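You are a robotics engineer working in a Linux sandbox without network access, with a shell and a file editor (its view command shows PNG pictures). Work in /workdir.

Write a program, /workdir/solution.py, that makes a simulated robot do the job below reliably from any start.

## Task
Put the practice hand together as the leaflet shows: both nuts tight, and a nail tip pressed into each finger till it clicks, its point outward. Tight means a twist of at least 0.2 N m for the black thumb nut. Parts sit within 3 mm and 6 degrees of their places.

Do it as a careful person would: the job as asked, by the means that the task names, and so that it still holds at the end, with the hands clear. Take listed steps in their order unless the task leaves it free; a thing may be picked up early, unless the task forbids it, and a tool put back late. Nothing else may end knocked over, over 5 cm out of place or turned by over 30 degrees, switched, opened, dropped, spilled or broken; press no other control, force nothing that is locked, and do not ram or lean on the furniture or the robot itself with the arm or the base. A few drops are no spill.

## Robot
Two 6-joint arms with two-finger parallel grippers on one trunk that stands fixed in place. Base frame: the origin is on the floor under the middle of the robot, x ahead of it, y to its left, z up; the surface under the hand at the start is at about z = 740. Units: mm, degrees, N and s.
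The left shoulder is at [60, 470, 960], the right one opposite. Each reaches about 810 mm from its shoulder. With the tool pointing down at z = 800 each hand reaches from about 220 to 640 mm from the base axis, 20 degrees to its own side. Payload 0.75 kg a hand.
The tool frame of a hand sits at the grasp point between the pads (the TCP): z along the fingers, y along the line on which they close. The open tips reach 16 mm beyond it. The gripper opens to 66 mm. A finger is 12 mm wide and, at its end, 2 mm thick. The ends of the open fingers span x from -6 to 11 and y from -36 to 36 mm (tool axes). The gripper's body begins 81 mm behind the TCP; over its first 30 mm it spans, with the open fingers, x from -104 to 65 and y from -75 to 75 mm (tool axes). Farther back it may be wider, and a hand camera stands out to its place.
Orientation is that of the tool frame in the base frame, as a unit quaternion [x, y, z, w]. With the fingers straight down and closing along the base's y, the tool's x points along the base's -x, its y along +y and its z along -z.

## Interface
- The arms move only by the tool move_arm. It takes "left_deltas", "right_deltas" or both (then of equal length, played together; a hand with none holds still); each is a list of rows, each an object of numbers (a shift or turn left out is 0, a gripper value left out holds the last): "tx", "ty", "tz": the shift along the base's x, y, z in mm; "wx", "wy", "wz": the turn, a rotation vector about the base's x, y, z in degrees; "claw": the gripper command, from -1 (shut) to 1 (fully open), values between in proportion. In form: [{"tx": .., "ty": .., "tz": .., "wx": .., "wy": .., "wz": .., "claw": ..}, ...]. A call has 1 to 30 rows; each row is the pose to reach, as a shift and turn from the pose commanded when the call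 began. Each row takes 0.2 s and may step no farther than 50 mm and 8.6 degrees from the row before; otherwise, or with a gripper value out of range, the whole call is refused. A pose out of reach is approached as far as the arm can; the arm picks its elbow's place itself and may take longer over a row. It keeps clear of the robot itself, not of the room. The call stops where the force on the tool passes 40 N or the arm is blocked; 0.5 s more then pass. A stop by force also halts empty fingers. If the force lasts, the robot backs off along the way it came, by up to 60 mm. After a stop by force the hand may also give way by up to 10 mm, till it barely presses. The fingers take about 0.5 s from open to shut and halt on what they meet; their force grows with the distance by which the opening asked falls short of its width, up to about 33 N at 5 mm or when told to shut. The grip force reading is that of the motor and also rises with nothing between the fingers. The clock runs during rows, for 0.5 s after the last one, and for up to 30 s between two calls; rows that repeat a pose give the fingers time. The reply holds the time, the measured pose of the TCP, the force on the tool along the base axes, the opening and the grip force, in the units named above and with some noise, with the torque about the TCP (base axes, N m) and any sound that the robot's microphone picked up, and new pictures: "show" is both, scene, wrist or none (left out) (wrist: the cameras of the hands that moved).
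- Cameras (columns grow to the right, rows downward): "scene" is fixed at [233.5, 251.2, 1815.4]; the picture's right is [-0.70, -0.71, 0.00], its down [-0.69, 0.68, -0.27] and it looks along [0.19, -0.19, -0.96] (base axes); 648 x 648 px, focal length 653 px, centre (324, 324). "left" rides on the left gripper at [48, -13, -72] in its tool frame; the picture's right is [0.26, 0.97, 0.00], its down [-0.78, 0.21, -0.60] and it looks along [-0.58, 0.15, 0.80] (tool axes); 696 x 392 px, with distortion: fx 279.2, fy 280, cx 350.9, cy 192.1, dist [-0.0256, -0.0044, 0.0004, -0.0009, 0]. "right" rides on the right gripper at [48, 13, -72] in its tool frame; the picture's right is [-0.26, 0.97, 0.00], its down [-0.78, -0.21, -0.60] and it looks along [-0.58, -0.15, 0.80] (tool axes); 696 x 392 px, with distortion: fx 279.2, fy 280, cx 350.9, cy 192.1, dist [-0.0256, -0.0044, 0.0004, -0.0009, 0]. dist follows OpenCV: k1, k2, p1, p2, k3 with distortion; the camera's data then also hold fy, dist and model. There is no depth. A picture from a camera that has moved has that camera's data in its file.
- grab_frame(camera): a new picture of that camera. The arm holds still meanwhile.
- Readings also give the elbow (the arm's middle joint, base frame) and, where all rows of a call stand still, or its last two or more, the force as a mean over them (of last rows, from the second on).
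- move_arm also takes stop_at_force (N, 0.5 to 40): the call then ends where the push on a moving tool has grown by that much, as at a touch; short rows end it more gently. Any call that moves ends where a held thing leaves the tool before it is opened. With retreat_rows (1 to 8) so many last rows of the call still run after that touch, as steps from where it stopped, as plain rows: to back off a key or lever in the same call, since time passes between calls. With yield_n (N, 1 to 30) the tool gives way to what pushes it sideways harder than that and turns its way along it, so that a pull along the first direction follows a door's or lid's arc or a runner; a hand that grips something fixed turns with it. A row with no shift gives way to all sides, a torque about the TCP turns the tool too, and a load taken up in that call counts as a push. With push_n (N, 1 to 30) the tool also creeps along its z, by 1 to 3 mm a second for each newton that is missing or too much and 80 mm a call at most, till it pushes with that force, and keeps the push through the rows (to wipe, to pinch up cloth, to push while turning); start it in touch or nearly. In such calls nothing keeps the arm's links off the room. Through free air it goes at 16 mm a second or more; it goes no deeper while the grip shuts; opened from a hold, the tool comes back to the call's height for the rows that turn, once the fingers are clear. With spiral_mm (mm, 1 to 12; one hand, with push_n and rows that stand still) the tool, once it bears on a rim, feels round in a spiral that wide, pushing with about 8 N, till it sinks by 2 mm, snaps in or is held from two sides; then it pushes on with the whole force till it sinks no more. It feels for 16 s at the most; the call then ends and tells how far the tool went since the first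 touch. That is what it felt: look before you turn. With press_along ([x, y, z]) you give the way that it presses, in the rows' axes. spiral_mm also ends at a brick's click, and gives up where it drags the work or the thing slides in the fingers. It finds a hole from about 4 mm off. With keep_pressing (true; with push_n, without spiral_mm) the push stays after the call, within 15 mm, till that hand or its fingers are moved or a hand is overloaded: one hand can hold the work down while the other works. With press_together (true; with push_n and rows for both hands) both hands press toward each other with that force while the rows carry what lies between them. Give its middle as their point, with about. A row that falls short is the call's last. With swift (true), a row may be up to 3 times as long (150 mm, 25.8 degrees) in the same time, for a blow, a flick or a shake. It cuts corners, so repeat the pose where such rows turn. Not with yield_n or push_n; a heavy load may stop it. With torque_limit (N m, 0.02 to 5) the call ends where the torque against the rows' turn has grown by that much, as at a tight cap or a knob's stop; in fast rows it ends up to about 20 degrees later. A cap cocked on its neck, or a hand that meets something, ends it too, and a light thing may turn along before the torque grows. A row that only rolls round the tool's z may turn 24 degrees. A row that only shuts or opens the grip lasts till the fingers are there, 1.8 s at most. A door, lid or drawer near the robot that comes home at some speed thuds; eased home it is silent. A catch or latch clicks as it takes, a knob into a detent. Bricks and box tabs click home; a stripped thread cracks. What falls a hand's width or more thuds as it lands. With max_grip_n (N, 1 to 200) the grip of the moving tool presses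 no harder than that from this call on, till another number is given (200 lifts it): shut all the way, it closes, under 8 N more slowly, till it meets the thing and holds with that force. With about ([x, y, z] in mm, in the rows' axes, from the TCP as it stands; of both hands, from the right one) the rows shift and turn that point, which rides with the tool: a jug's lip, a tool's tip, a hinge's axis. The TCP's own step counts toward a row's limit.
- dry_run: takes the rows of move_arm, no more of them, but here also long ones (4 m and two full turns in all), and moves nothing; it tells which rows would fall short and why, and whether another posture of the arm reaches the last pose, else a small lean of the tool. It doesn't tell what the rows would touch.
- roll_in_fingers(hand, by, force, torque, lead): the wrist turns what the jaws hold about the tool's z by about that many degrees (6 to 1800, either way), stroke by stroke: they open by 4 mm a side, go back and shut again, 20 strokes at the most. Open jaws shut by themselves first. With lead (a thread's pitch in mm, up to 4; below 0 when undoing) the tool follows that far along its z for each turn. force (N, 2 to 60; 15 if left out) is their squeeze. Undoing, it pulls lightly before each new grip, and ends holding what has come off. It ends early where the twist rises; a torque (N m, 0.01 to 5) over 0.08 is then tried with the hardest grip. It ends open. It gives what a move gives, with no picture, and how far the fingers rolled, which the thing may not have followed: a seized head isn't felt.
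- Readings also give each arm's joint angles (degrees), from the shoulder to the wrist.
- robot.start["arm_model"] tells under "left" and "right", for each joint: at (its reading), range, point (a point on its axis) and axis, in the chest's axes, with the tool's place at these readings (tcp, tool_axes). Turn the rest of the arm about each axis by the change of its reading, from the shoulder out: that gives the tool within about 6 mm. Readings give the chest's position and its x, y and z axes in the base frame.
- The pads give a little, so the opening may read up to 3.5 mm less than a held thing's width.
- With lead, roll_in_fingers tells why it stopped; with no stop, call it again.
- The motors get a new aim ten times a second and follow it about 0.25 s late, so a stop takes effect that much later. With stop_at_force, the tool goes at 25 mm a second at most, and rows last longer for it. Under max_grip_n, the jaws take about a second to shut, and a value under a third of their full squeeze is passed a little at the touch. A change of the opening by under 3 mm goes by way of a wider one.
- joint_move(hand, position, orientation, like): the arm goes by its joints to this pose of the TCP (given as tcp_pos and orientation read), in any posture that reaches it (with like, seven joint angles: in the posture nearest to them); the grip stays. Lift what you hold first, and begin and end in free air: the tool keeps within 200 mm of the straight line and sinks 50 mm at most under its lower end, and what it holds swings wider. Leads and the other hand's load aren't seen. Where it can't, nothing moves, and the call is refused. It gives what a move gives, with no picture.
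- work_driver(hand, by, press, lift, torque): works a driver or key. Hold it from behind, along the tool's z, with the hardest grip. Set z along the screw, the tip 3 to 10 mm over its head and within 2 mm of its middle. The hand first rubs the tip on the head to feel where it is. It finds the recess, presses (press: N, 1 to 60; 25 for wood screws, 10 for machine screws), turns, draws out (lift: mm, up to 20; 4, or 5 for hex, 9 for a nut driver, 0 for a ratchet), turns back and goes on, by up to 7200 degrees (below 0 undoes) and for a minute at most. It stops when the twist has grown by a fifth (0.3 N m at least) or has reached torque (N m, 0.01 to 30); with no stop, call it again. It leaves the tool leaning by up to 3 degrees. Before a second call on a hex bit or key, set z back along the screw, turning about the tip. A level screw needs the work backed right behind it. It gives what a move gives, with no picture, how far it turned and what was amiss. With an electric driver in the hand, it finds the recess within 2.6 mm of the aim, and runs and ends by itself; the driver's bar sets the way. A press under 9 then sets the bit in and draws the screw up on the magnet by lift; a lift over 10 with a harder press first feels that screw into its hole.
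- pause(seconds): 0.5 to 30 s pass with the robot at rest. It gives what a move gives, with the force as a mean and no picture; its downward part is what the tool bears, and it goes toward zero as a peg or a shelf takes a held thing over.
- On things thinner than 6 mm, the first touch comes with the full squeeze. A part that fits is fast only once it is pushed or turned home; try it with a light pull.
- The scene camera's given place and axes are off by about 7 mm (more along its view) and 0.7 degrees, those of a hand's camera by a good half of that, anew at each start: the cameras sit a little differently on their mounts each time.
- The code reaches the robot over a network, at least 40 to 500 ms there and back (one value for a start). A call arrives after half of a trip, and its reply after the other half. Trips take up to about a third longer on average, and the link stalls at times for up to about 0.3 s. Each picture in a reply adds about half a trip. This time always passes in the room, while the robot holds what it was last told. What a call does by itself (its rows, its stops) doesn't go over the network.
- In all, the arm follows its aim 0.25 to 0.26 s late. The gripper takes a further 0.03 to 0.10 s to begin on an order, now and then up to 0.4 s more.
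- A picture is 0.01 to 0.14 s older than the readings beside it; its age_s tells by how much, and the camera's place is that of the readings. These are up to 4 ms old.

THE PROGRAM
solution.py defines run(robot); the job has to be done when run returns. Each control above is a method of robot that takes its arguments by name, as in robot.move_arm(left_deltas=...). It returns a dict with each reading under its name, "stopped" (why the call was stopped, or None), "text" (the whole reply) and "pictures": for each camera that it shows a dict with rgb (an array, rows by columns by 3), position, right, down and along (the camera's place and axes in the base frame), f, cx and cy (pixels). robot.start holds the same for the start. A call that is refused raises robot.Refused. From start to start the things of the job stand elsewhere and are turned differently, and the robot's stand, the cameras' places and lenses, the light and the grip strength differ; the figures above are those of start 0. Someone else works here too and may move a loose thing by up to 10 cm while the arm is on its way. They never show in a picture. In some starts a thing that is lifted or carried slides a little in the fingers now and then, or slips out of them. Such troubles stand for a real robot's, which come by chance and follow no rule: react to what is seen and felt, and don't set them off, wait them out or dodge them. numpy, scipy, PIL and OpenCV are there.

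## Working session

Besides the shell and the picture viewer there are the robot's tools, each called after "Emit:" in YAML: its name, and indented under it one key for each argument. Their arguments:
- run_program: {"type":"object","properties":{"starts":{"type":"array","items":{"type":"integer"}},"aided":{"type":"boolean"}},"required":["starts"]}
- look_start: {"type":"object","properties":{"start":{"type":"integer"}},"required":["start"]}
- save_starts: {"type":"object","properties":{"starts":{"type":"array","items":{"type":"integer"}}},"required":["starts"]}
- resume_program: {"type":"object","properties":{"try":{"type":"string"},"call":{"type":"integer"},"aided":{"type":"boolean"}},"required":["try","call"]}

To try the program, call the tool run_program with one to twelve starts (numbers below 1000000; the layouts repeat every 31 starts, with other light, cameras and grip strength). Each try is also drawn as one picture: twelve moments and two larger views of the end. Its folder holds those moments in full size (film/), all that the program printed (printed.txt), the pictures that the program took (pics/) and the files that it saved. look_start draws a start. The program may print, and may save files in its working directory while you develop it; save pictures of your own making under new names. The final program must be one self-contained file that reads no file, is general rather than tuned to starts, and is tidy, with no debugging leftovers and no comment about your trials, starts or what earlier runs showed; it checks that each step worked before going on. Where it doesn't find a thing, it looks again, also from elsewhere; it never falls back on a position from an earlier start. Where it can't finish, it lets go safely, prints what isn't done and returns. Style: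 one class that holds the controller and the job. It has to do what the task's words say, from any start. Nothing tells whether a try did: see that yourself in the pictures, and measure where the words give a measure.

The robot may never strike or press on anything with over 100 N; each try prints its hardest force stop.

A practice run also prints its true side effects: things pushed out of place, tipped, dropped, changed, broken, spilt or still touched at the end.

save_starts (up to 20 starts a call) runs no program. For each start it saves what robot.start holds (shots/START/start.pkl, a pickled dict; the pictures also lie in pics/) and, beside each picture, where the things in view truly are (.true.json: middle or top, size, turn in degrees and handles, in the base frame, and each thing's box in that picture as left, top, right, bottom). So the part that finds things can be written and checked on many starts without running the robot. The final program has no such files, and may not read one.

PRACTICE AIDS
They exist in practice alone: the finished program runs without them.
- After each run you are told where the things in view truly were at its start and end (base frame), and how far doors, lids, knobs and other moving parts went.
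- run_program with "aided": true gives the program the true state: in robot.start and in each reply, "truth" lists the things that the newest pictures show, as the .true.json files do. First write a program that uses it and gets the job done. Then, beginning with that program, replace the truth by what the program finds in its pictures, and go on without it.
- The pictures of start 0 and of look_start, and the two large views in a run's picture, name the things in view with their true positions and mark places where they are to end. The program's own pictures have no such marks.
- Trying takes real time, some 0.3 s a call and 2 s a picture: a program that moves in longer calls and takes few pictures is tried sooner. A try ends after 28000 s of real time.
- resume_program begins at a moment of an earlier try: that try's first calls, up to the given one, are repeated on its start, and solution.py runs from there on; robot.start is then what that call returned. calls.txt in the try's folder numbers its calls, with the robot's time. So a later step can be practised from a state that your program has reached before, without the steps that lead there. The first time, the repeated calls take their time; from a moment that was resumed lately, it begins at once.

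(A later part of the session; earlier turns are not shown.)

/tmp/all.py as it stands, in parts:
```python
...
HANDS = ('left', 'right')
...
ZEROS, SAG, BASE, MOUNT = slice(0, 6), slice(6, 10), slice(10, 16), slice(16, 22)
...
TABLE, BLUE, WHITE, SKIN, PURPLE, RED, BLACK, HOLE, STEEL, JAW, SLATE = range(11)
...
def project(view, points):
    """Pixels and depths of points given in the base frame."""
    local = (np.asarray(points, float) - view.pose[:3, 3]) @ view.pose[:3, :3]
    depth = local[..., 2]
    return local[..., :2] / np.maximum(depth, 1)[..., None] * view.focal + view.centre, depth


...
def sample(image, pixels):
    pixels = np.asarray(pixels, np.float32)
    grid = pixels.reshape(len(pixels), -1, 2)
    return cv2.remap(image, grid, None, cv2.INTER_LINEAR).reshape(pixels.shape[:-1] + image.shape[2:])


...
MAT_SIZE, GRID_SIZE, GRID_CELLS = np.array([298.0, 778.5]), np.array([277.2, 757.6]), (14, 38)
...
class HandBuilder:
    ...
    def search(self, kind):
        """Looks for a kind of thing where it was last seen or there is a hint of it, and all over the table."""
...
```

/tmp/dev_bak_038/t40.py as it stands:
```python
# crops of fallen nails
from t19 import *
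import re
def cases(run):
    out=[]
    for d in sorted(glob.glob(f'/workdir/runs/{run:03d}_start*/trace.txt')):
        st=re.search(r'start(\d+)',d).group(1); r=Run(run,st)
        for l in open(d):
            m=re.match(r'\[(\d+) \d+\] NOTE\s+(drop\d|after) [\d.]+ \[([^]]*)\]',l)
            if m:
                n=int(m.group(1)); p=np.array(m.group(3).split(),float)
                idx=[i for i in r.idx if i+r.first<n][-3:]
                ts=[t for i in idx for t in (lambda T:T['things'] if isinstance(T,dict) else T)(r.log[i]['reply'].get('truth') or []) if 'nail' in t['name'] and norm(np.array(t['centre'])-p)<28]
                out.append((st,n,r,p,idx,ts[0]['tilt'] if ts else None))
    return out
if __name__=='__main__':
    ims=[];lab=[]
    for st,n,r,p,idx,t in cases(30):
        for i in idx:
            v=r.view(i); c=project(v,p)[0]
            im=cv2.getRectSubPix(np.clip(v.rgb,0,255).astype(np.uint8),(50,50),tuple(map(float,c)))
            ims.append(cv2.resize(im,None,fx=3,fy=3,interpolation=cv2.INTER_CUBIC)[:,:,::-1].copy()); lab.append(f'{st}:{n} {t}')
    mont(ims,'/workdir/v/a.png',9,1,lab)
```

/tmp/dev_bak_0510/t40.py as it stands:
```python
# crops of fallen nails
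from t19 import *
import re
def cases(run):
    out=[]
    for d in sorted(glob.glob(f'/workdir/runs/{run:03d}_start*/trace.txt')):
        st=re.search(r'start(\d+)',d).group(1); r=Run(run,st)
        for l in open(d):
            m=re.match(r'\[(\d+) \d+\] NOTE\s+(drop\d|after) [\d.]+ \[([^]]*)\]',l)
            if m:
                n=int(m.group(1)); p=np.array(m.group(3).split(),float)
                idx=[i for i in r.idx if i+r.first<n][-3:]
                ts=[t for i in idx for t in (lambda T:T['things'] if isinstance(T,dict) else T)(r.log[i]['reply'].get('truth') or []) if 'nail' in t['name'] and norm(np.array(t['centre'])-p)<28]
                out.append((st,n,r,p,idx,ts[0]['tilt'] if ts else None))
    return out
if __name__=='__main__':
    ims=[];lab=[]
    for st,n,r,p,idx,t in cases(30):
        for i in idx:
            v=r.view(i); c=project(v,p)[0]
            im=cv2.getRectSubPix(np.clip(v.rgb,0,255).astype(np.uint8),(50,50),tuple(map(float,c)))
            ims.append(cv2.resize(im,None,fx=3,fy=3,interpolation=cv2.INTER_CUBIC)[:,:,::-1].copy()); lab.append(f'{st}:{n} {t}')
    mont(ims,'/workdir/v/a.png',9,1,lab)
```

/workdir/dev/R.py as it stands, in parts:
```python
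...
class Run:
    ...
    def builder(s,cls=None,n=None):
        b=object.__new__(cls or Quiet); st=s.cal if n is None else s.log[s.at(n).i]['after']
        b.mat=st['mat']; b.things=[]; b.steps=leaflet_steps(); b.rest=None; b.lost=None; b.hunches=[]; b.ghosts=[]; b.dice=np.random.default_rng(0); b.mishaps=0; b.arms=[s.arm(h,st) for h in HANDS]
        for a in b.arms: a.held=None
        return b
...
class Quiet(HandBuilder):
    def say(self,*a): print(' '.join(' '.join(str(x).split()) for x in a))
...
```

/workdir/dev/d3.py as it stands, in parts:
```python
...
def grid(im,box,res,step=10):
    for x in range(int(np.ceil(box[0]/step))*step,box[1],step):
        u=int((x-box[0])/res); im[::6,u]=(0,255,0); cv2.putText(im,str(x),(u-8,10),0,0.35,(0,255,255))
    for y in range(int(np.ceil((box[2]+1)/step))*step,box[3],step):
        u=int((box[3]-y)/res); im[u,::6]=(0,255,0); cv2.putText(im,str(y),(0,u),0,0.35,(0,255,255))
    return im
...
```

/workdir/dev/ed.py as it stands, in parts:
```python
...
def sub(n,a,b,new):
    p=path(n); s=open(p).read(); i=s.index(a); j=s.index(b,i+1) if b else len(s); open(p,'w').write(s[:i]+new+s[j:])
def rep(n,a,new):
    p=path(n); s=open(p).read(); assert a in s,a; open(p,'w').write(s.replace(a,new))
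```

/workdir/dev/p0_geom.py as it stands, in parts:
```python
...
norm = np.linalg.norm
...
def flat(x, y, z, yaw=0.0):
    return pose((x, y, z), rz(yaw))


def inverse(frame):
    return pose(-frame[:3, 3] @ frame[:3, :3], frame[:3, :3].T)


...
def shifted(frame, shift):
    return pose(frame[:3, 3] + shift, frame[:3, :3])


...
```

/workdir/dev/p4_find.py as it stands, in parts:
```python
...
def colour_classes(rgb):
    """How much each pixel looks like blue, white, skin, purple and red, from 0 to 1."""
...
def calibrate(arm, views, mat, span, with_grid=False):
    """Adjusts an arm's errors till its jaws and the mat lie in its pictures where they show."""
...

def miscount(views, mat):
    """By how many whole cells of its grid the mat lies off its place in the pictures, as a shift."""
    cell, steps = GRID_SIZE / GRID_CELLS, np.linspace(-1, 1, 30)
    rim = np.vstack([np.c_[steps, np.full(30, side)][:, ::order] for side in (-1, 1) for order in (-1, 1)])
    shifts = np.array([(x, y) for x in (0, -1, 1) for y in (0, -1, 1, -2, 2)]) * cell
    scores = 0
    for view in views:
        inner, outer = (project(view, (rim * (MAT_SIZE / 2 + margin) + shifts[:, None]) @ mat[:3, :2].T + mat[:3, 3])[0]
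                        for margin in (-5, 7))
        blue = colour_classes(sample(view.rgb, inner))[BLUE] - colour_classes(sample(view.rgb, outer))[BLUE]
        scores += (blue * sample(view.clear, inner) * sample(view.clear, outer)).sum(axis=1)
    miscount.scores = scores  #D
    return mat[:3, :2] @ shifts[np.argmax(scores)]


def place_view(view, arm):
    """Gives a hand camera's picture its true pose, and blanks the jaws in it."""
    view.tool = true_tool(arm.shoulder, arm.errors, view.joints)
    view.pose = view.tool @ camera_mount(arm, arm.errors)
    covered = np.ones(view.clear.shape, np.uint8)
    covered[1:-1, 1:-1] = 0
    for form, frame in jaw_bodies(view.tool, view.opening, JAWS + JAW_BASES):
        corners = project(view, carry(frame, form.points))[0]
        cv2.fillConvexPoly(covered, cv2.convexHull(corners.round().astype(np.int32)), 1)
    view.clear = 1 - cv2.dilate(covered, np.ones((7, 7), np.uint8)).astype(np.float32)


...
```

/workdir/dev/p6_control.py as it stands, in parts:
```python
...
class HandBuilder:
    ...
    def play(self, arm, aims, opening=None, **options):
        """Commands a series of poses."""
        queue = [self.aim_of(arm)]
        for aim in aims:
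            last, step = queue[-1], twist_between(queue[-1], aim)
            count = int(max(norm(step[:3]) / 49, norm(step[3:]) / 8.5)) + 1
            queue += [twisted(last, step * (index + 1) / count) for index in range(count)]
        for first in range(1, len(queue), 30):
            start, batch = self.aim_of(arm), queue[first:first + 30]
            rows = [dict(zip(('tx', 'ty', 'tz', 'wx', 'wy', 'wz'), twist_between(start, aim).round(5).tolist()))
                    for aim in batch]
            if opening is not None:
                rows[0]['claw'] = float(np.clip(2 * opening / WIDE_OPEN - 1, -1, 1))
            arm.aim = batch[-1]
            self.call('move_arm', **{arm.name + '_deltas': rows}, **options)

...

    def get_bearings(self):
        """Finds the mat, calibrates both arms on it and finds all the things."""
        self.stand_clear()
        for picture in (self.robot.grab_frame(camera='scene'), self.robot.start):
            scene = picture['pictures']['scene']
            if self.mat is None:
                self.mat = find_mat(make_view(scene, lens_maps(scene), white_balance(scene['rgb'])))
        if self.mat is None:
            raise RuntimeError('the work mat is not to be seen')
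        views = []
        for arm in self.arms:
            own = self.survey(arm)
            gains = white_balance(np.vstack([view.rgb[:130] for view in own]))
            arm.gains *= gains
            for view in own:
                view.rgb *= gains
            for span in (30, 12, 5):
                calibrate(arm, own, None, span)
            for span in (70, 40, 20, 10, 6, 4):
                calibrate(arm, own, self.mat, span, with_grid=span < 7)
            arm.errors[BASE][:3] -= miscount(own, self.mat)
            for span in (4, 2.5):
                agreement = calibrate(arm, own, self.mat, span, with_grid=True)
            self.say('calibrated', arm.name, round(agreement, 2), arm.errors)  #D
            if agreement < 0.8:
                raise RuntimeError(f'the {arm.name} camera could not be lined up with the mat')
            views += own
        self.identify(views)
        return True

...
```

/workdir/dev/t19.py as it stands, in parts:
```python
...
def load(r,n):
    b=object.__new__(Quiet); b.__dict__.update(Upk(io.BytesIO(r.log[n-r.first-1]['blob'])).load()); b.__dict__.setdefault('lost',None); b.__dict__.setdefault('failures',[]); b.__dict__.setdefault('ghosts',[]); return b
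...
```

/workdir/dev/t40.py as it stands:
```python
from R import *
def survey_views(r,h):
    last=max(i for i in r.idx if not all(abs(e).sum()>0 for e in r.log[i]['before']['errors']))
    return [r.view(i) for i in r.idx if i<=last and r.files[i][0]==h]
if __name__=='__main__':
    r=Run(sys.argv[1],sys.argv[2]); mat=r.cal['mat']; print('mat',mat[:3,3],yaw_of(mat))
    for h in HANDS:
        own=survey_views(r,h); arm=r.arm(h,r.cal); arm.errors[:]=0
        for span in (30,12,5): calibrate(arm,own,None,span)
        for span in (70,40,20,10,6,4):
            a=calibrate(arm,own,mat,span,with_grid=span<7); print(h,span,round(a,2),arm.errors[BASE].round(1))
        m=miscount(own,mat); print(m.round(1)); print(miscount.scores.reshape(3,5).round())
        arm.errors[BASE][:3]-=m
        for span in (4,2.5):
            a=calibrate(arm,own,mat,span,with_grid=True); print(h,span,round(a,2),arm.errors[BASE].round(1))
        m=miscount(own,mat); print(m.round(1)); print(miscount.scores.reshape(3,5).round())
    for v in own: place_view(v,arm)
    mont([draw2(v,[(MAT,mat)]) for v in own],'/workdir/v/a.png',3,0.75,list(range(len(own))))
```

View /workdir/v/a.png

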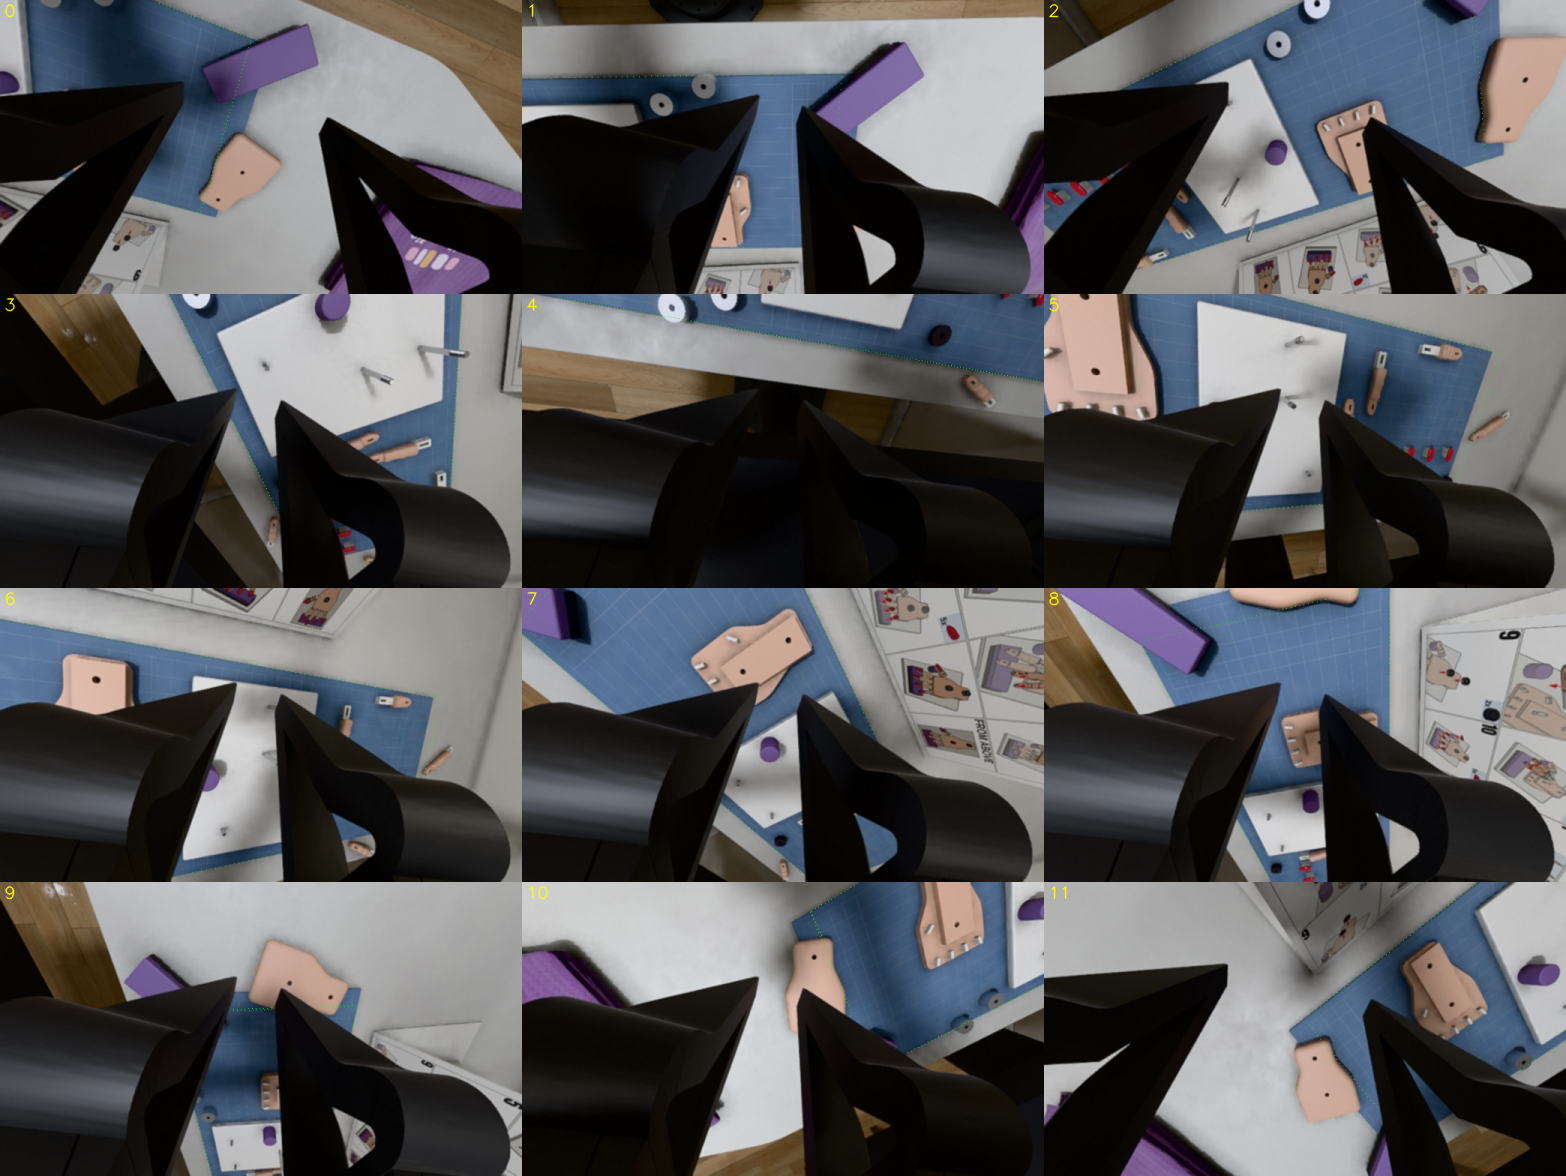

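View /workdir/v/b.png

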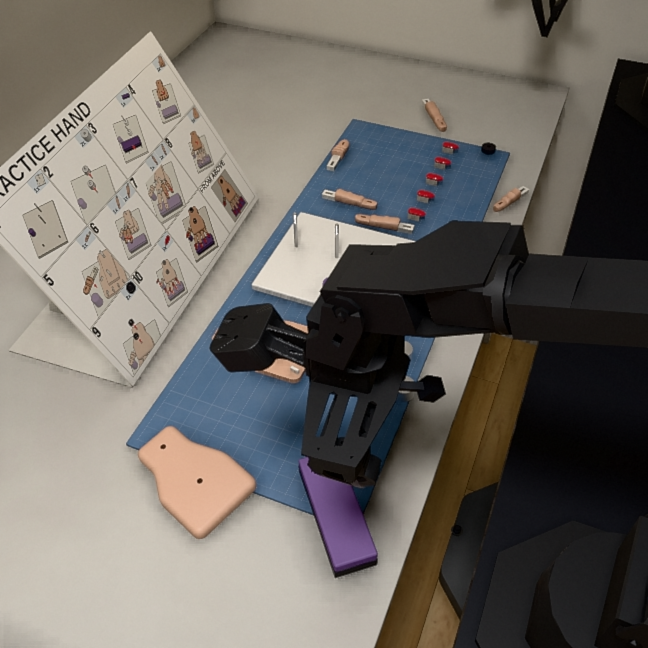

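```bash
cd /workdir/dev; sed -n 80,125p p1_arm.py; python3 - <<'EOF'
import glob,re,numpy as np
rows=[]
for f in sorted(glob.glob('/workdir/runs/0*/trace.txt')):
    L=[l for l in open(f) if 'calibrated' in l]
    if len(L)<2: continue
    try: e=[np.array(l.split('[')[2].rstrip(']\n').split(),float) for l in L[-2:]]
    except Exception: continue
    if len(e[0])!=22: continue
    rows.append((f.split('/')[3],np.r_[e[0][10:12],e[0][15],e[1][10:12],e[1][15]]))
A=np.array([r[1] for r in rows]); print(len(A)); print(A.mean(0).round(1),A.std(0).round(1)); D=A[:,:3]-A[:,3:]; print(D.mean(0).round(1),D.std(0).round(1))
for n,a in rows:
    if abs(a[[0,1,3,4]]).max()>24 or abs(a[1]-a[4])>14: print(n,a)
EOF
```

```text
    """How far each joint's aim must lead it when it moves in the given ways (-1 to 1)."""
    return joint_play(joints) * ways - weight_torques(joints) * JOINT_GIVE


# An arm's errors: joint zeros, sag of the bending joints, twist of its base, twist of its camera.
ZEROS, SAG, BASE, MOUNT = slice(0, 6), slice(6, 10), slice(10, 16), slice(16, 22)
ERROR_SIGMAS = np.array([1, 1, 1, 3, 3, 3, 0.04, 0.1, 0.4, 0.4, 15, 15, 6, 0.4, 0.4, 1.5, 5, 5, 6, 0.5, 0.5, 0.5])


def joint_errors(errors, joints):
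    return errors[ZEROS] + weight_torques(joints) * np.r_[0, errors[SAG], 0]


def base_error(shoulder, errors):
    return twisted(pose(shoulder), errors[BASE]) @ pose(-shoulder)


def true_tool(shoulder, errors, joints):
    return base_error(shoulder, errors) @ chain(shoulder, joints + joint_errors(errors, joints))[0]


def read_joints(shoulder, errors, tool):
    """The joint readings at which the tool truly has this pose."""
    joints = joints_for(shoulder, inverse(base_error(shoulder, errors)) @ tool)
    return joints - joint_errors(errors, joints)


def trunk_gap(tools):
    """How far the gripper and the wrist stay ahead of the robot's body."""
    ahead = tools[..., 0, :3]
    rear = np.minimum(ahead @ [-12, 0, -100] - abs(ahead) @ [92, 75, 20], -ahead[..., 2] * HAND_LENGTH - 45)
    return tools[..., 0, 3] + rear - TRUNK_FRONT


def wrist_margin(joints):
    """By how many degrees the tool may still tip outward before the wrist is near flipping over."""
    twist, bend = joints[..., 3] * RAD, joints[..., 4]
    return bend * (np.cos(twist) + 0.4 * abs(np.sin(twist))) - 14


def strain(arm, tools):
    """What it costs an arm to take true tool poses: 0 with ease, about 1 stretched, OUT_OF_REACH or more."""
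    tools = inverse(base_error(arm.shoulder, arm.errors)) @ tools
    joints = joints_for(arm.shoulder, tools) - arm.errors[ZEROS]
    wrist = wrist_centre(arm.shoulder, tools)
    reach = norm(wrist, axis=-1)
133
[ 2.2 -0.1  0.1  0.6 -1.   0.1] [12.6 10.6  0.6 13.7 10.8  0.5]
[ 1.5  0.9 -0. ] [9.7 4.7 0.8]
010_start15 [  6.92 -22.61   1.11  21.39 -26.53   0.49]
011_start116 [26.51  2.26  0.25 12.64  0.28 -0.14]
018_start116 [26.06  3.12  0.18 12.28  0.36 -0.15]
019_start116 [25.98  2.81  0.2  11.96  0.33 -0.17]
024_start147 [  4.   -22.72   0.08 -12.9  -25.04  -0.26]
026_start10 [10.51 11.19  1.22 26.76  6.83  0.32]
026_start6 [  2.79  27.09  -0.04 -24.32  21.61  -1.5 ]
028_start18 [-16.19   7.73   0.12 -33.41   4.28  -0.79]
028_start20 [  1.81 -16.83   0.65  25.34 -15.08   1.18]
028_start22 [36.16 -7.23 -0.35 26.94 -3.67  0.55]
028_start24 [28.24 -5.17 -2.15  7.11 -0.72 -0.62]
029_start50 [37.01 -0.79  0.85 31.47 -3.89  0.16]
030_start997 [25.91 -0.68 -0.62 18.72  0.8   0.27]
031_start997 [25.82 -0.79 -0.59 18.9   0.69  0.26]
034_start223 [-21.1   19.68   0.68 -32.12  -5.27  -0.84]
034_start231 [28.84 15.6  -0.92 15.64 18.44 -0.16]
035_start223 [-21.01   0.     0.67 -32.18  -5.29  -0.86]
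035_start241 [ -0.73  21.74  -1.89 -15.93  26.43  -0.38]
036_start997 [25.73 -0.9  -0.57 18.76  0.61  0.28]
038_start315 [ 14.96 -33.89   0.16  25.38 -31.52   0.96]
038_start327 [ 11.45 -41.3   -0.25  23.35 -38.5    0.68]
040_start378 [  1.64  -7.14   1.12   2.45 -41.15  -0.31]
```

```bash
cd /workdir/dev; cp -r /workdir/dev /tmp/dev_bak_039; python3 - <<'EOF'
from ed import *
sub(4,'def miscount(views, mat):','def place_view','''def rim_shift(views, mat):
    """The shift from where the mat is taken to lie to where its blue ends in the pictures."""
    offsets, steps, shift = np.arange(-80, 81), np.linspace(-0.95, 0.95, 30), np.zeros(3)
    for axis in (0, 1):
        across, along, scores = mat[:3, axis], mat[:3, 1 - axis] * MAT_SIZE[1 - axis] / 2, 0
        points = mat[:3, 3] + offsets[:, None, None] * across + steps[:, None] * along
        for view in views:
            for side in (-1, 1):
                inner, outer = (project(view, points + across * side * (MAT_SIZE[axis] / 2 + margin))[0]
                                for margin in (-4, 5))
                blue = colour_classes(sample(view.rgb, inner))[BLUE] - colour_classes(sample(view.rgb, outer))[BLUE]
                scores += (blue * sample(view.clear, inner) * sample(view.clear, outer)).sum(axis=1)
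        shift += across * offsets[np.convolve(scores - np.median(scores), np.ones(9), 'same').argmax()]
        rim_shift.scores = np.convolve(scores - np.median(scores), np.ones(9), 'same') / 9  #D
    return shift


''')
rep(6,'''            for span in (70, 40, 20, 10, 6, 4):
                calibrate(arm, own, self.mat, span, with_grid=span < 7)
            arm.errors[BASE][:3] -= miscount(own, self.mat)
            for span in (4, 2.5):
                agreement = calibrate(arm, own, self.mat, span, with_grid=True)
            self.say('calibrated', arm.name, round(agreement, 2), arm.errors)  #D
            if agreement < 0.8:
                raise RuntimeError(f'the {arm.name} camera could not be lined up with the mat')
            views += own
''','''            self.line_up(arm, own)
            views += own
''')
rep(6,'''            for span in (30, 12, 5):
                calibrate(arm, own, None, span)
''','')
rep(6,'''    def get_bearings(self):
''','''    def line_up(self, arm, views):
        """Calibrates an arm on its jaws, the mat's rim and the mat's grid. The first arm also places the mat."""
        for span in (30, 12, 5):
            calibrate(arm, views, None, span)
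        for spans in ((70, 40, 20), (10, 6, 4), (6, 4, 2.5), (6, 4, 2.5)):
            for span in spans:
                agreement = calibrate(arm, views, self.mat, span, with_grid=span < 7)
            shift = rim_shift(views, self.mat)
            self.say('calibrated', arm.name, round(agreement, 2), arm.errors, shift.round())  #D
            if spans[-1] < 3 and norm(shift) < 5 and agreement > 0.8:
                return
            arm.errors[BASE][:3] -= shift * (norm(shift) > 4)
            if arm is self.arms[0]:
                self.mat = shifted(self.mat, -arm.errors[BASE][:3] * [1, 1, 0])
                arm.errors[BASE][:2] = 0
        arm.errors[:] = 0
        raise RuntimeError(f'the {arm.name} camera could not be lined up with the mat')

    def get_bearings(self):
''')
EOF
grep -n "def twisted" -A8 p0_geom.py; grep -n "def shifted" -A5 p0_geom.py; grep -n "def get_bearings" -A25 p6_control.py; cat ed.py; grep -n "def place_view" p4_find.py
cat > t41.py <<'EOF'
# calibration robustness: perturbed mat; t41.py N RUNS...
from t40 import *
import re,time
from multiprocessing import Pool
def one(a):
    n,st,trials=a; r=Run(n,st); mat=r.cal['mat']; out=f'{n}:{st}'
    V={h:survey_views(r,h) for h in HANDS}; ref={h:[inverse(mat)@v.tool for v in V[h]] for h in HANDS}
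    rng=np.random.default_rng(int(st))
    for k in trials:
        b=r.builder(); said=[]; b.say=lambda *a:said.append(a)
        d=rng.uniform(-1,1,3)*[45,60,3]*(k>0)
        b.mat=(shifted(mat,-r.cal['errors'][0][BASE][:3]*[1,1,0]) if k else mat)@flat(d[0],d[1],0,d[2]); out+=f' | {d.round()}' if k else ' |'
        for arm in b.arms:
            arm.errors[:]=0; said.clear()
            try: b.line_up(arm,V[arm.name])
            except RuntimeError: out+=' FAIL'+str([s[-1][:2] for s in said]); continue
            for v in V[arm.name]: place_view(v,arm)
            e=np.max([norm((inverse(b.mat)@v.tool-t)[:3,3]) for v,t in zip(V[arm.name],ref[arm.name])])
            sc=rim_shift.scores; far=abs(np.arange(-80,81))>10
            out+=f' {e:.1f}'+('!!' if e>2.5 else '')+f'({sc.max():.0f}/{sc[far].max():.0f} '+','.join(f'{norm(s[-1]):.0f}' for s in said)+')'
    return out
if __name__=='__main__':
    T=[int(c) for c in sys.argv[1]]
    A=[(*n.split(':'),T) for n in sys.argv[2:] if ':' in n]+[(n,re.search(r'start(\d+)',d).group(1),T) for n in sys.argv[2:] if ':' not in n for d in sorted(glob.glob(f'/workdir/runs/{int(n):03d}_start*/trace.txt'))]
    with Pool(2,maxtasksperchild=2) as p:
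        for s in p.imap(one,A): print(s,flush=True)
EOF
time python3 t41.py 011 40 34:223
```

```text
78:def twisted(frame, twist):
79-    return pose(frame[:3, 3] + twist[:3], turn(twist[3:]) @ frame[:3, :3])
80-
81-
82-def twist_between(start, end):
83-    return np.r_[end[:3, 3] - start[:3, 3], turn_vector(end[:3, :3] @ start[:3, :3].T)]
84-
85-
86-def bearing(vector):
74:def shifted(frame, shift):
75-    return pose(frame[:3, 3] + shift, frame[:3, :3])
76-
77-
78-def twisted(frame, twist):
79-    return pose(frame[:3, 3] + twist[:3], turn(twist[3:]) @ frame[:3, :3])
279:    def get_bearings(self):
280-        """Finds the mat, calibrates both arms on it and finds all the things."""
281-        self.stand_clear()
282-        for picture in (self.robot.grab_frame(camera='scene'), self.robot.start):
283-            scene = picture['pictures']['scene']
284-            if self.mat is None:
285-                self.mat = find_mat(make_view(scene, lens_maps(scene), white_balance(scene['rgb'])))
286-        if self.mat is None:
287-            raise RuntimeError('the work mat is not to be seen')
288-        views = []
289-        for arm in self.arms:
290-            own = self.survey(arm)
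291-            gains = white_balance(np.vstack([view.rgb[:130] for view in own]))
292-            arm.gains *= gains
293-            for view in own:
294-                view.rgb *= gains
295-            self.line_up(arm, own)
296-            views += own
297-        self.identify(views)
298-        return True
299-
300-    def slabs(self):
301-        """The flat tops on which a part may come to lie, from the lowest up."""
302-        slabs = [(self.mat, MAT_SIZE)]
303-        if not self.lacking('rest'):
304-            slabs.append((self.rest.pose @ pose(UP * PLATE_TOP), PLATE_SIZE))
def path(n):
    import glob; return glob.glob(f'/workdir/dev/p{n}_*.py')[0]
def sub(n,a,b,new):
    p=path(n); s=open(p).read(); i=s.index(a); j=s.index(b,i+1) if b else len(s); open(p,'w').write(s[:i]+new+s[j:])
def rep(n,a,new):
    p=path(n); s=open(p).read(); assert a in s,a; open(p,'w').write(s.replace(a,new))
124:def place_view(view, arm):
34:223 | 20.2!!(57/41 7,6,2) 0.3(110/14 1,0,0) | [-17.  24.  -2.] 20.2!!(57/41 7,2,2) 0.3(110/14 1,0,0) | [-9. 18. -1.] 20.2!!(57/41 7,6,2) 0.3(110/14 1,0,0)
40:378 | 28.5!!(58/37 17,2,2) 0.3(116/16 0,0,0) | [-44. -34.   2.] 28.6!!(58/37 20,2,2) 0.2(116/16 0,0,0) | [ 41. -33.  -2.] 28.6!!(58/37 17,2,2) 0.3(116/16 0,0,0)
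40:409 | 0.8(57/34 10,2,2) 0.5(103/16 1,0,0) | [ 33. -37.  -3.] 0.4(56/34 10,9,2) 0.6(103/16 0,0,0) | [-15.  58.   0.] 0.7(57/34 2,2,2) 0.4(103/16 0,0,0)
real	0m35.987s
user	0m50.121s
sys	0m1.020s
```

```bash
cd /workdir/dev; python3 - <<'EOF'
from ed import *
rep(4,'''                blue = colour_classes(sample(view.rgb, inner))[BLUE] - colour_classes(sample(view.rgb, outer))[BLUE]
                scores += (blue * sample(view.clear, inner) * sample(view.clear, outer)).sum(axis=1)
''','''                rim = colour_classes(sample(view.rgb, inner))[BLUE] * colour_classes(sample(view.rgb, outer))[WHITE]
                scores += (rim * sample(view.clear, inner) * sample(view.clear, outer)).sum(axis=1)
''')
rep(4,'np.convolve(scores - np.median(scores), np.ones(9)','np.convolve(scores, np.ones(9)')
rep(6,'for spans in ((70, 40, 20), (10, 6, 4), (6, 4, 2.5), (6, 4, 2.5)):','for spans in [(70, 40, 20), (10, 6, 4)] + 3 * [(6, 4, 2.5)]:')
EOF
sed -n 15,30p p4_find.py; time python3 t41.py 01 40 34:223; sed -n 1,75p p6_control.py
```

```text
def colour_classes(rgb):
    """How much each pixel looks like blue, white, skin, purple and red, from 0 to 1."""
    red, green, blue = np.moveaxis(np.log(np.maximum(rgb, 0) + np.maximum(rgb - 200, 0) ** 2 / 70 + 12), -1, 0)

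    def above(value, limit):
        return np.clip(0.5 + (value - limit) / 0.08, 0, 1)

    classes = {BLUE: above(blue - red, 0.26) * above(green - red, 0.07) * above(5.4, red),
               RED: above(red - green, 0.72),
               PURPLE: above(red - green, 0.1) * above(blue - green, 0.22) * above(blue - red, -0.1)}
    classes[RED] *= 1 - classes[PURPLE]
    paleness = 0.04 * above(green, 5.4)
    classes[SKIN] = above(red - green, 0.125 - paleness) * above(red - blue, 0.2 - paleness) * (1 - classes[RED])
    classes[WHITE] = np.clip(1 - sum(classes.values()), 0, 1)
    return classes

34:223 | 20.2!!(62/15 7,6,2) 0.3(113/9 1,0,0) | [-17.  24.  -2.] 20.2!!(62/15 7,2,2) 0.3(113/9 1,0,0)
40:378 | 28.5!!(61/10 17,2,2) 0.3(117/8 0,0,0) | [-44. -34.   2.] 28.6!!(61/10 20,2,2) 0.2(117/8 0,0,0)
40:409 | 0.8(63/11 10,2,2) 0.5(105/8 1,0,0) | [ 33. -37.  -3.] 0.4(62/11 11,7,2) 0.6(105/8 0,0,0)


# ---------------------------------------------------------------- the controller and the job

WIDE_OPEN, FIRM_GRIP, GENTLE_GRIP = 66, 60, 7
RELAY_COST, RIGHTING_CANT = 3, 30
DRAG_FORCE, TIGHT_TORQUE, FINGER_PLAY = 15, 0.21, 2.5


class HandBuilder:
    """Drives the robot through the leaflet's steps."""

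    def __init__(self, robot):
        self.robot = robot
        self.arms = [self.new_arm(hand) for hand in HANDS]
        self.steps = leaflet_steps()
        self.things, self.hunches, self.ghosts, self.failures = [], [], [], []
        self.mat = self.rest = self.reply = self.lost = self.move = None
        self.mishaps = self.rounds = self.pulls = 0
        self.dice, self.clicked = np.random.default_rng(0), False
        self.note(robot.start)

    # ------------------------------------------------------------ moving

    def new_arm(self, hand):
        start = self.robot.start
        picture = start['pictures'][hand]
        return Record(name=hand, shoulder=np.add(start['chest position'], start['arm_model'][hand]['point'][1]),
                      ways=np.zeros(6), trims=np.zeros((2, 6)), errors=np.zeros(len(ERROR_SIGMAS)),
                      mount=inverse(self.read_pose(start, hand)) @ camera_pose(picture), maps=lens_maps(picture),
                      gains=white_balance(picture['rgb']), aim=None, held=None, parked=False)

    @staticmethod
    def read_pose(reply, hand):
        return pose(reply[hand + '_tcp_pos'], Rotation.from_quat(reply[hand + '_orientation']).as_matrix())

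    def note(self, reply):
        self.reply = reply
        for arm in self.arms:
            arm.read = self.read_pose(reply, arm.name)
            joints = np.delete(reply[arm.name + '_joint angles'], 2)
            joints[[0, 3, 5]] *= -SIDE[arm.name]
            arm.joints = best_joints(arm.shoulder, arm.read, joints)
            arm.tool = true_tool(arm.shoulder, arm.errors, arm.joints)
            arm.width = reply[arm.name + '_gripper_width']
            arm.force = np.array(reply[arm.name + '_force'])  #D
            if arm.held:
                arm.held.pose = arm.tool @ arm.held.local

    def call(self, control, **arguments):
        self.note(getattr(self.robot, control)(**arguments))
        text = self.reply['text']
        self.clicked = (self.clicked or 'snap' in text or 'click' in text) and 'pop' not in text
        stopped, short = self.reply['stopped'] or '', 'out of reach' in text
        if short and any(arm.aim is not None and norm(twist_between(arm.aim, arm.read)) > 30 for arm in self.arms):
            stopped = stopped or 'an arm fell short of its pose'
        if stopped or short:
            self.forget_aims()
        for arm in self.arms:
            if arm.held and ('left the tool' in stopped or arm.width < arm.held.width / 2):
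                thing, arm.held = arm.held, None
                self.lose(thing, 'slipped out of the jaws')
        if stopped and 'torque grew' not in stopped:
            raise RuntimeError(stopped)

    def forget_aims(self):
        for arm in self.arms:
            arm.aim = None

    def aim_of(self, arm):
        """The commanded pose. Where it isn't known, the present pose is commanded outright."""
        if arm.aim is None:
            arm.aim = chain(arm.shoulder, self.lead(arm, arm.joints, 0))[0]
            with suppress(self.robot.Refused):
                self.call('joint_move', hand=arm.name, position=arm.aim[:3, 3].tolist(),
real	0m24.599s
user	0m34.984s
sys	0m0.632s
```

```bash
cd /workdir/dev; (python3 t41.py 11 38 34 28 29 32 > /tmp/t41.txt 2>&1 &) ; cd ../runs/039_start375; cat printed.txt; awk '$2>1330 && $2<1440' calls.txt | tr '\n' ';' | sed 's/move_arm//g'; python3 - <<'EOF'
import glob,json
for f in sorted(glob.glob('pics/*.json'),key=lambda f:int(f[5:].split('_')[0]))[-3:]:
    print(f,list(json.load(open(f)).keys()))
print(' '.join(f[5:-4] for f in sorted(glob.glob('pics/*.png'),key=lambda f:int(f[5:].split('_')[0]))[60:]))
EOF
tail -1 calls.txt
```

```text
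The rear nut has been twisted with 0.52 N m.
The rear nut has been twisted with 0.52 N m.
The front nut has been twisted with 0.47 N m.
Setback at 1397 s: the nail is not properly in the jaws
Setback at 1425 s: stopped in row 1 (right hand): the force on the tool passed its limit at 40 N (the readings are from after the stop); the commanded pose is now the measured one
Setback at 1438 s: the nail is not properly in the jaws
Setback at 1507 s: the nail is not properly in the jaws
The practice hand is put together.
702 1330.5 s ;703 1331.6 s ;704 1332.8 s ;705 1333.9 s ;706 1335.0 s ;707 1336.4 s ;708 1337.7 s ;709 1339.0 s ;710 1340.4 s ;711 1341.7 s ;712 1342.7 s ;713 1343.9 s ;714 1346.0 s ;715 1347.2 s ;716 1351.8 s ;717 1352.8 s ;718 1354.3 s ;719 1355.8 s ;720 1357.0 s ;721 1358.1 s ;722 1359.3 s ;723 1361.2 s ;724 1365.5 s ;725 1366.4 s ;726 1368.0 s ;727 1369.2 s ;728 1370.3 s ;729 1371.5 s ;730 1372.6 s ;731 1373.8 s ;732 1375.1 s ;733 1376.5 s ;734 1377.8 s ;735 1379.1 s ;736 1380.1 s ;737 1381.2 s ;738 1383.4 s ;739 1384.7 s ;740 1388.0 s ;741 1389.0 s ;742 1390.5 s ;743 1392.1 s ;744 1393.3 s ;745 1394.4 s ;746 1395.6 s ;747 1396.7 s ;748 1397.8 s ;749 1399.4 s ;750 1402.2 s ;751 1403.1 s ;752 1406.5 s ;753 1407.4 s ;754 1410.7 s ;755 1411.7 s ;756 1417.8 s ;757 1418.8 s ;758 1420.3 s ;759 1421.8 s ;760 1423.0 s ;761 1424.1 s ;762 1425.1 s ;763 1426.1 s joint_move;764 1427.0 s ;765 1428.6 s ;766 1431.1 s ;767 1432.0 s ;768 1433.5 s ;769 1435.1 s ;770 1436.2 s ;771 1437.4 s ;772 1438.5 s ;773 1439.7 s ;pics/1007_right.json ['position', 'right', 'down', 'along', 'f', 'cx', 'cy', 'fy', 'dist', 'model', 'age_s']
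pics/1019_right.json ['position', 'right', 'down', 'along', 'f', 'cx', 'cy', 'fy', 'dist', 'model', 'age_s']
pics/1021_right.json ['position', 'right', 'down', 'along', 'f', 'cx', 'cy', 'fy', 'dist', 'model', 'age_s']
285_left 294_left 301_left 304_right 313_right 319_right 322_right 331_right 338_right 343_right 345_right 354_right 363_right 368_right 370_right 379_right 391_right 399_right 405_right 407_right 417_right 423_right 425_right 433_right 443_right 454_right 460_right 462_right 473_right 480_right 485_right 488_left 498_left 506_left 512_left 514_left 523_left 533_left 538_left 541_left 604_left 606_left 630_left 634_right 644_right 655_right 660_right 663_left 741_left 746_right 755_right 773_right 781_right 798_right 808_right 810_right 812_right 814_right 824_right 833_right 836_right 838_right 840_right 849_right 865_right 876_right 878_right 880_right 883_right 893_right 900_right 902_right 904_right 906_right 915_right 934_right 946_right 954_right 956_right 958_right 960_right 969_right 979_right 998_left 1000_left 1003_right 1005_right 1007_right 1019_right 1021_right
961 1781.2 s move_arm
```

```bash
cd /workdir/runs/039_start375/pics; python3 - <<EOF
import cv2,numpy as np
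names=['798_right','808_right','810_right','812_right','814_right','824_right','833_right','836_right','838_right','840_right','849_right','865_right']
ims=[]
for n in names:
    im=cv2.imread(n+'.png')[:294,100:622].copy(); cv2.putText(im,n,(4,16),0,0.55,(0,255,255),1); ims.append(im)
cv2.imwrite('/workdir/v/a.png',np.vstack([np.hstack(ims[i:i+3]) for i in range(0,12,3)]))
EOF
```

```text
(no output)
```

View /workdir/v/a.png

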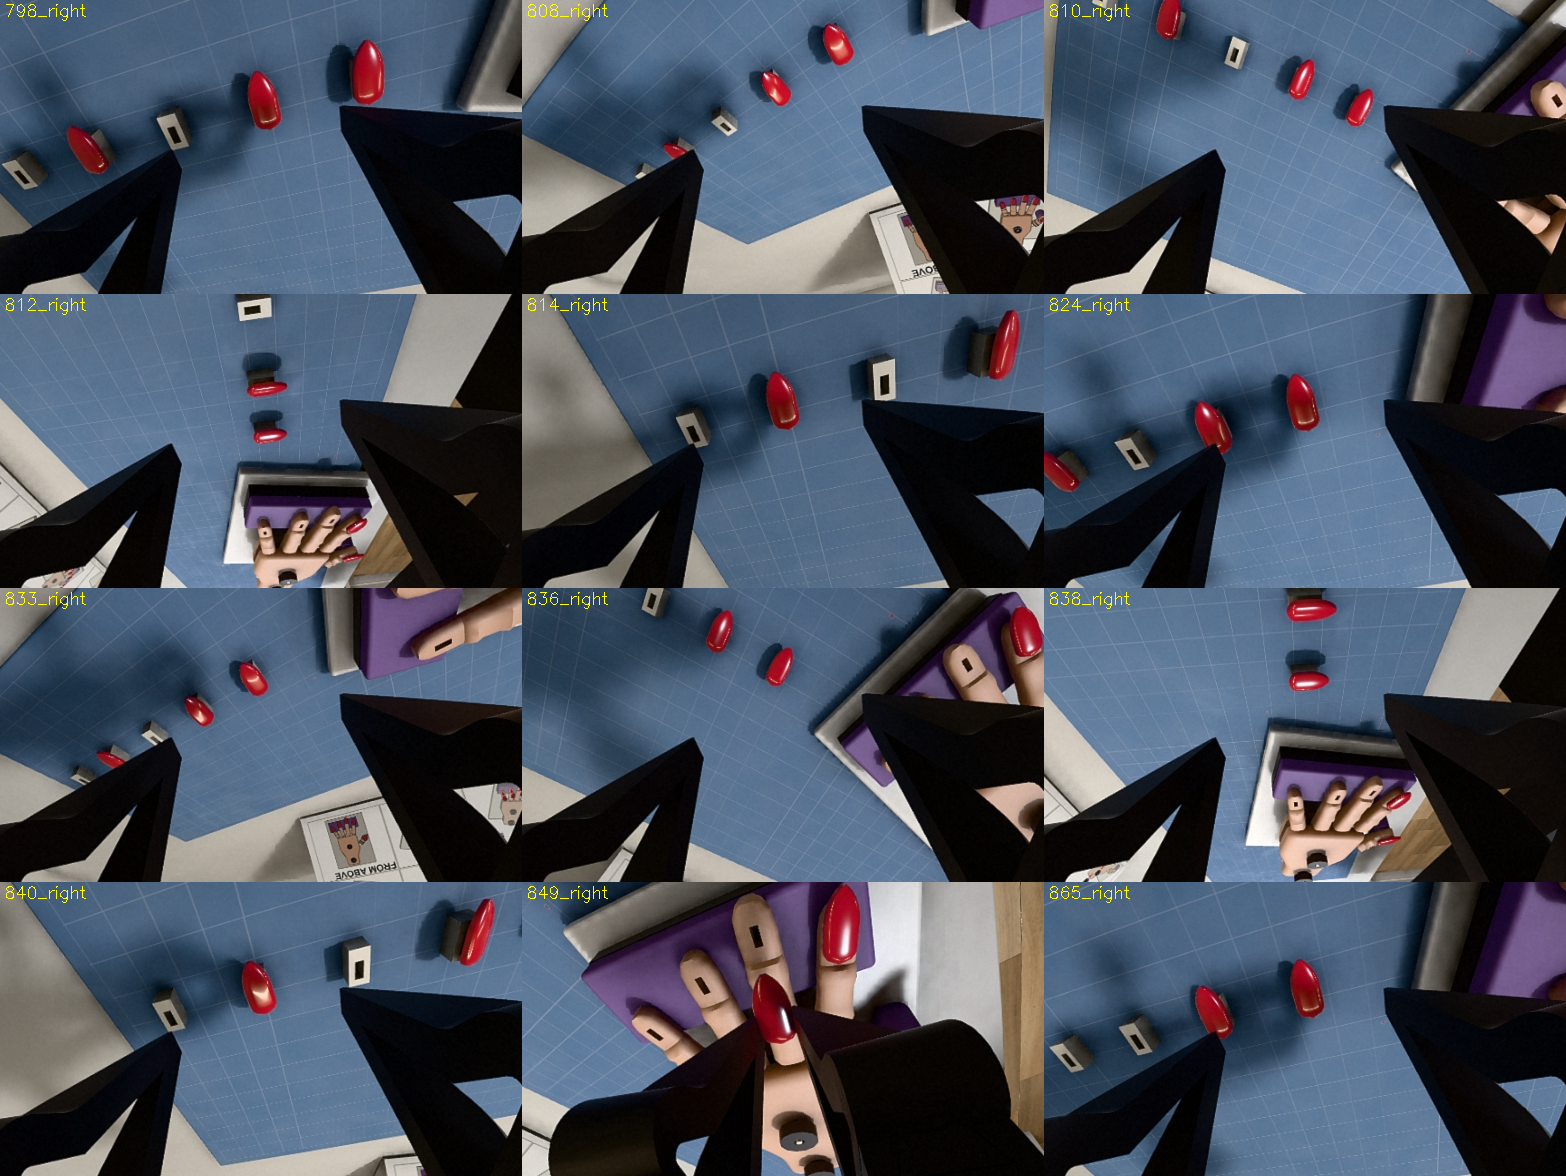

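```bash
cd /workdir/dev; python3 - <<'EOF'
import glob,re
for f in sorted(glob.glob('/workdir/runs/038*/trace.txt')+glob.glob('/workdir/runs/034*/trace.txt')):
    out=[];m=None
    for l in open(f):
        if ' MOVE ' in l: m=l
        if ' closed ' in l and m and 'MOVE nail' in m: out.append(l.split('closed')[1].split()[0]+('r' if 'relay' in m else ''))
        if 'TROUBLE' in l and 'nail' in l: out.append('<'+l.split('TROUBLE')[1].strip()[9:25]+'>')
    print(f.split('/')[3],' '.join(out))
EOF
grep -n "nail" p5_plan.py | head -30; grep -n "def approach" -A32 p6_control.py; cat /tmp/t41.txt | cut -c1-170
```

```text
034_start219 12.8 12.8 12.8 12.8 12.8 19.4 16.4 14.0
034_start220 12.9 12.7 12.9 12.9 12.7 19.3 16.1 16.8
034_start221 12.7 0.0 <is not properly > 0.0 <is not properly > 0.0 <is not properly > 12.7 12.7 12.5 12.7
034_start223 
034_start224 12.5 12.5 12.8 12.8 12.5 16.9 16.3 14.3
034_start226 12.6 12.9 12.9 12.9 12.9 16.2 14.3
034_start228 12.7 12.7 12.7 13.0 13.0
034_start231 12.7 0.0 <is not properly > 12.7 12.7 12.7 12.7 19.5 16.4 14.3
034_start233 12.8 12.3 <is not properly > 12.7 12.7 12.7 12.7 16.2
034_start235 
034_start236 12.8 12.8 12.8 12.8 12.6 16.8 16.2
034_start237 12.8 12.8 12.8 12.8 12.8 16.0 16.0
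038_start315 12.5 12.7 12.7 12.7 12.7 16.0
038_start327 12.7 12.6 12.5 <slipped out of t> 12.6 12.7 7.3r 10.8r 28.6r 12.7 <of the little fi> 12.8 17.0 13.9
038_start328 12.7 12.7 12.7 12.7 12.7 16.1
038_start331 12.7 12.7 12.7 12.7 12.7 16.2 17.0 16.2 14.3
038_start332 12.6 12.8 12.8 12.8 <slipped out of t> 3.8r <is not properly > 12.4 <is out of reach> <is out of reach> 28.4r 12.8 16.7 16.0
038_start334 12.8 12.8 12.5 12.5 12.8 16.8 16.5 14.2
038_start335 12.9 12.9 12.9 12.9 12.9
038_start336 12.9 12.9 12.9 12.9 12.9 16.1
038_start337 12.9 12.9 12.9 12.6 12.9 16.8 16.2 14.1
038_start338 12.8 12.7 12.6 12.6 12.7 16.0
038_start339 12.9 12.9 12.9 12.9 12.9 16.4 14.4
038_start340 12.6 12.6 12.8 12.6 12.8 16.3 14.3
19:    fingers, nails = [], []
25:        nails.append(step(f'nail of the {name}', 'nail', flat(half - 12.5, 0, 11.2), 6, fingers[-1]))
26:    return risers + [bolster, palm] + fingers + [dome] + nuts + nails
42:    'nail': [((0.8, 0, 0.5), 0, 14, 0)],
49:         'nail': ((0.8, 0, 2.7), 14)}
64:    rows, nail = [], kind == 'nail'
65:    easy_leans = (15, 15) if nail else (28, 23)
69:                  cost + (lean / easy_leans[lean > 0]) ** 2 + abs(cant) / 6 + 2 * (nail and not flip),
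97:    """Grips on a toppled nail or flat part, and the attitude in which it is put down: righted, or else as it lies.
99:    On its back it is gripped at its heel and vaulted over its far end, so that it lands in another grip. A nail on its
106:        if kind == 'nail':
116:        attitude, swing = (rz(180) @ ry(50), 86) if kind == 'nail' else (rz(180), 80)
118:    elif kind == 'nail':
138:    if thing.kind == 'nail':
147:    return grounded(FORMS[kind], NOSE_DOWN if kind == 'nail' else rx(0))
162:    def approach(self, arm, goal, point=TIP, tolerance=0.9):
163-        """Comes down on a pose so that a point of the tool meets its place. Returns the shift still lacking."""
164-        self.glide(arm, self.short_of(arm, goal, 7), 4)
165-        self.learn_lag(arm)
166-        outward = unit(wrist_centre(arm.shoulder, goal) * [1, 1, 0])
167-        trace = []  #D
168-        for _ in range(5):
169-            miss = carry(goal, point) - carry(arm.tool, point)
170-            trace.append((miss @ rz(bearing(outward))).round(1))  #D
171-            if miss[2] > -0.9 and norm((miss - outward * min(miss @ outward, 0))[:2]) < tolerance:
172-                break
173-            self.inch(arm, 0.7 * miss - 0.08 * outward * (miss @ outward))
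174-        self.say('   approach', *trace, twist_between(arm.tool, goal)[3:].round(1))  #D
175-        return carry(goal, point) - carry(arm.tool, point)
176-
177-    def clearance(self, tool, opening, load=None, ignored=()):
178-        """How far the gripper and its load would be from the things, the table, the wall and the leaflet."""
179-        moving = gripper_bodies(tool, opening) + ([(load.form, tool @ load.local)] if load else [])
180-        points = np.vstack([carry(frame, form.points) for form, frame in moving])
181-        x, y, z = carry(inverse(self.mat), points).T
182-        leaflet = np.maximum(195 + 0.45 * np.maximum(z, 50) - x, abs(y - 65) - 300)
183-        heights = points[:, 2] - ground_under([(self.mat, MAT_SIZE + 6)], points)
184-        least = min(25, heights.min() + 1, leaflet.min(), y.min() + TABLE_SIDE)
185-        for body in self.bodies(load, *ignored):
186-            for part in moving:
187-                least = min(least, gap(part, body, max(least, 0)))
188-        return least
189-
190-    def travel(self, arm, goal, opening=None):
191-        """Goes to a pose by the lowest way that is clear, once the other arm is out of the way."""
192-        for other in self.arms:
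193-            if other is not arm and not other.parked:
194-                self.park(other)
38:315 | [26. 46. -1.] 0.3(111/6 1,0,0) 0.3(98/13 0,0,0) | [21. 59.  1.] 0.3(111/6 1,0,0) 0.3(98/13 0,0,0)
38:327 | [ 12. -33.   1.] 0.2(54/4 1,1,1) 0.8(150/2 0,0,0) | [-32.  33.  -2.] 0.2(54/4 48,1,1) 0.7(150/2 0,0,0)
```

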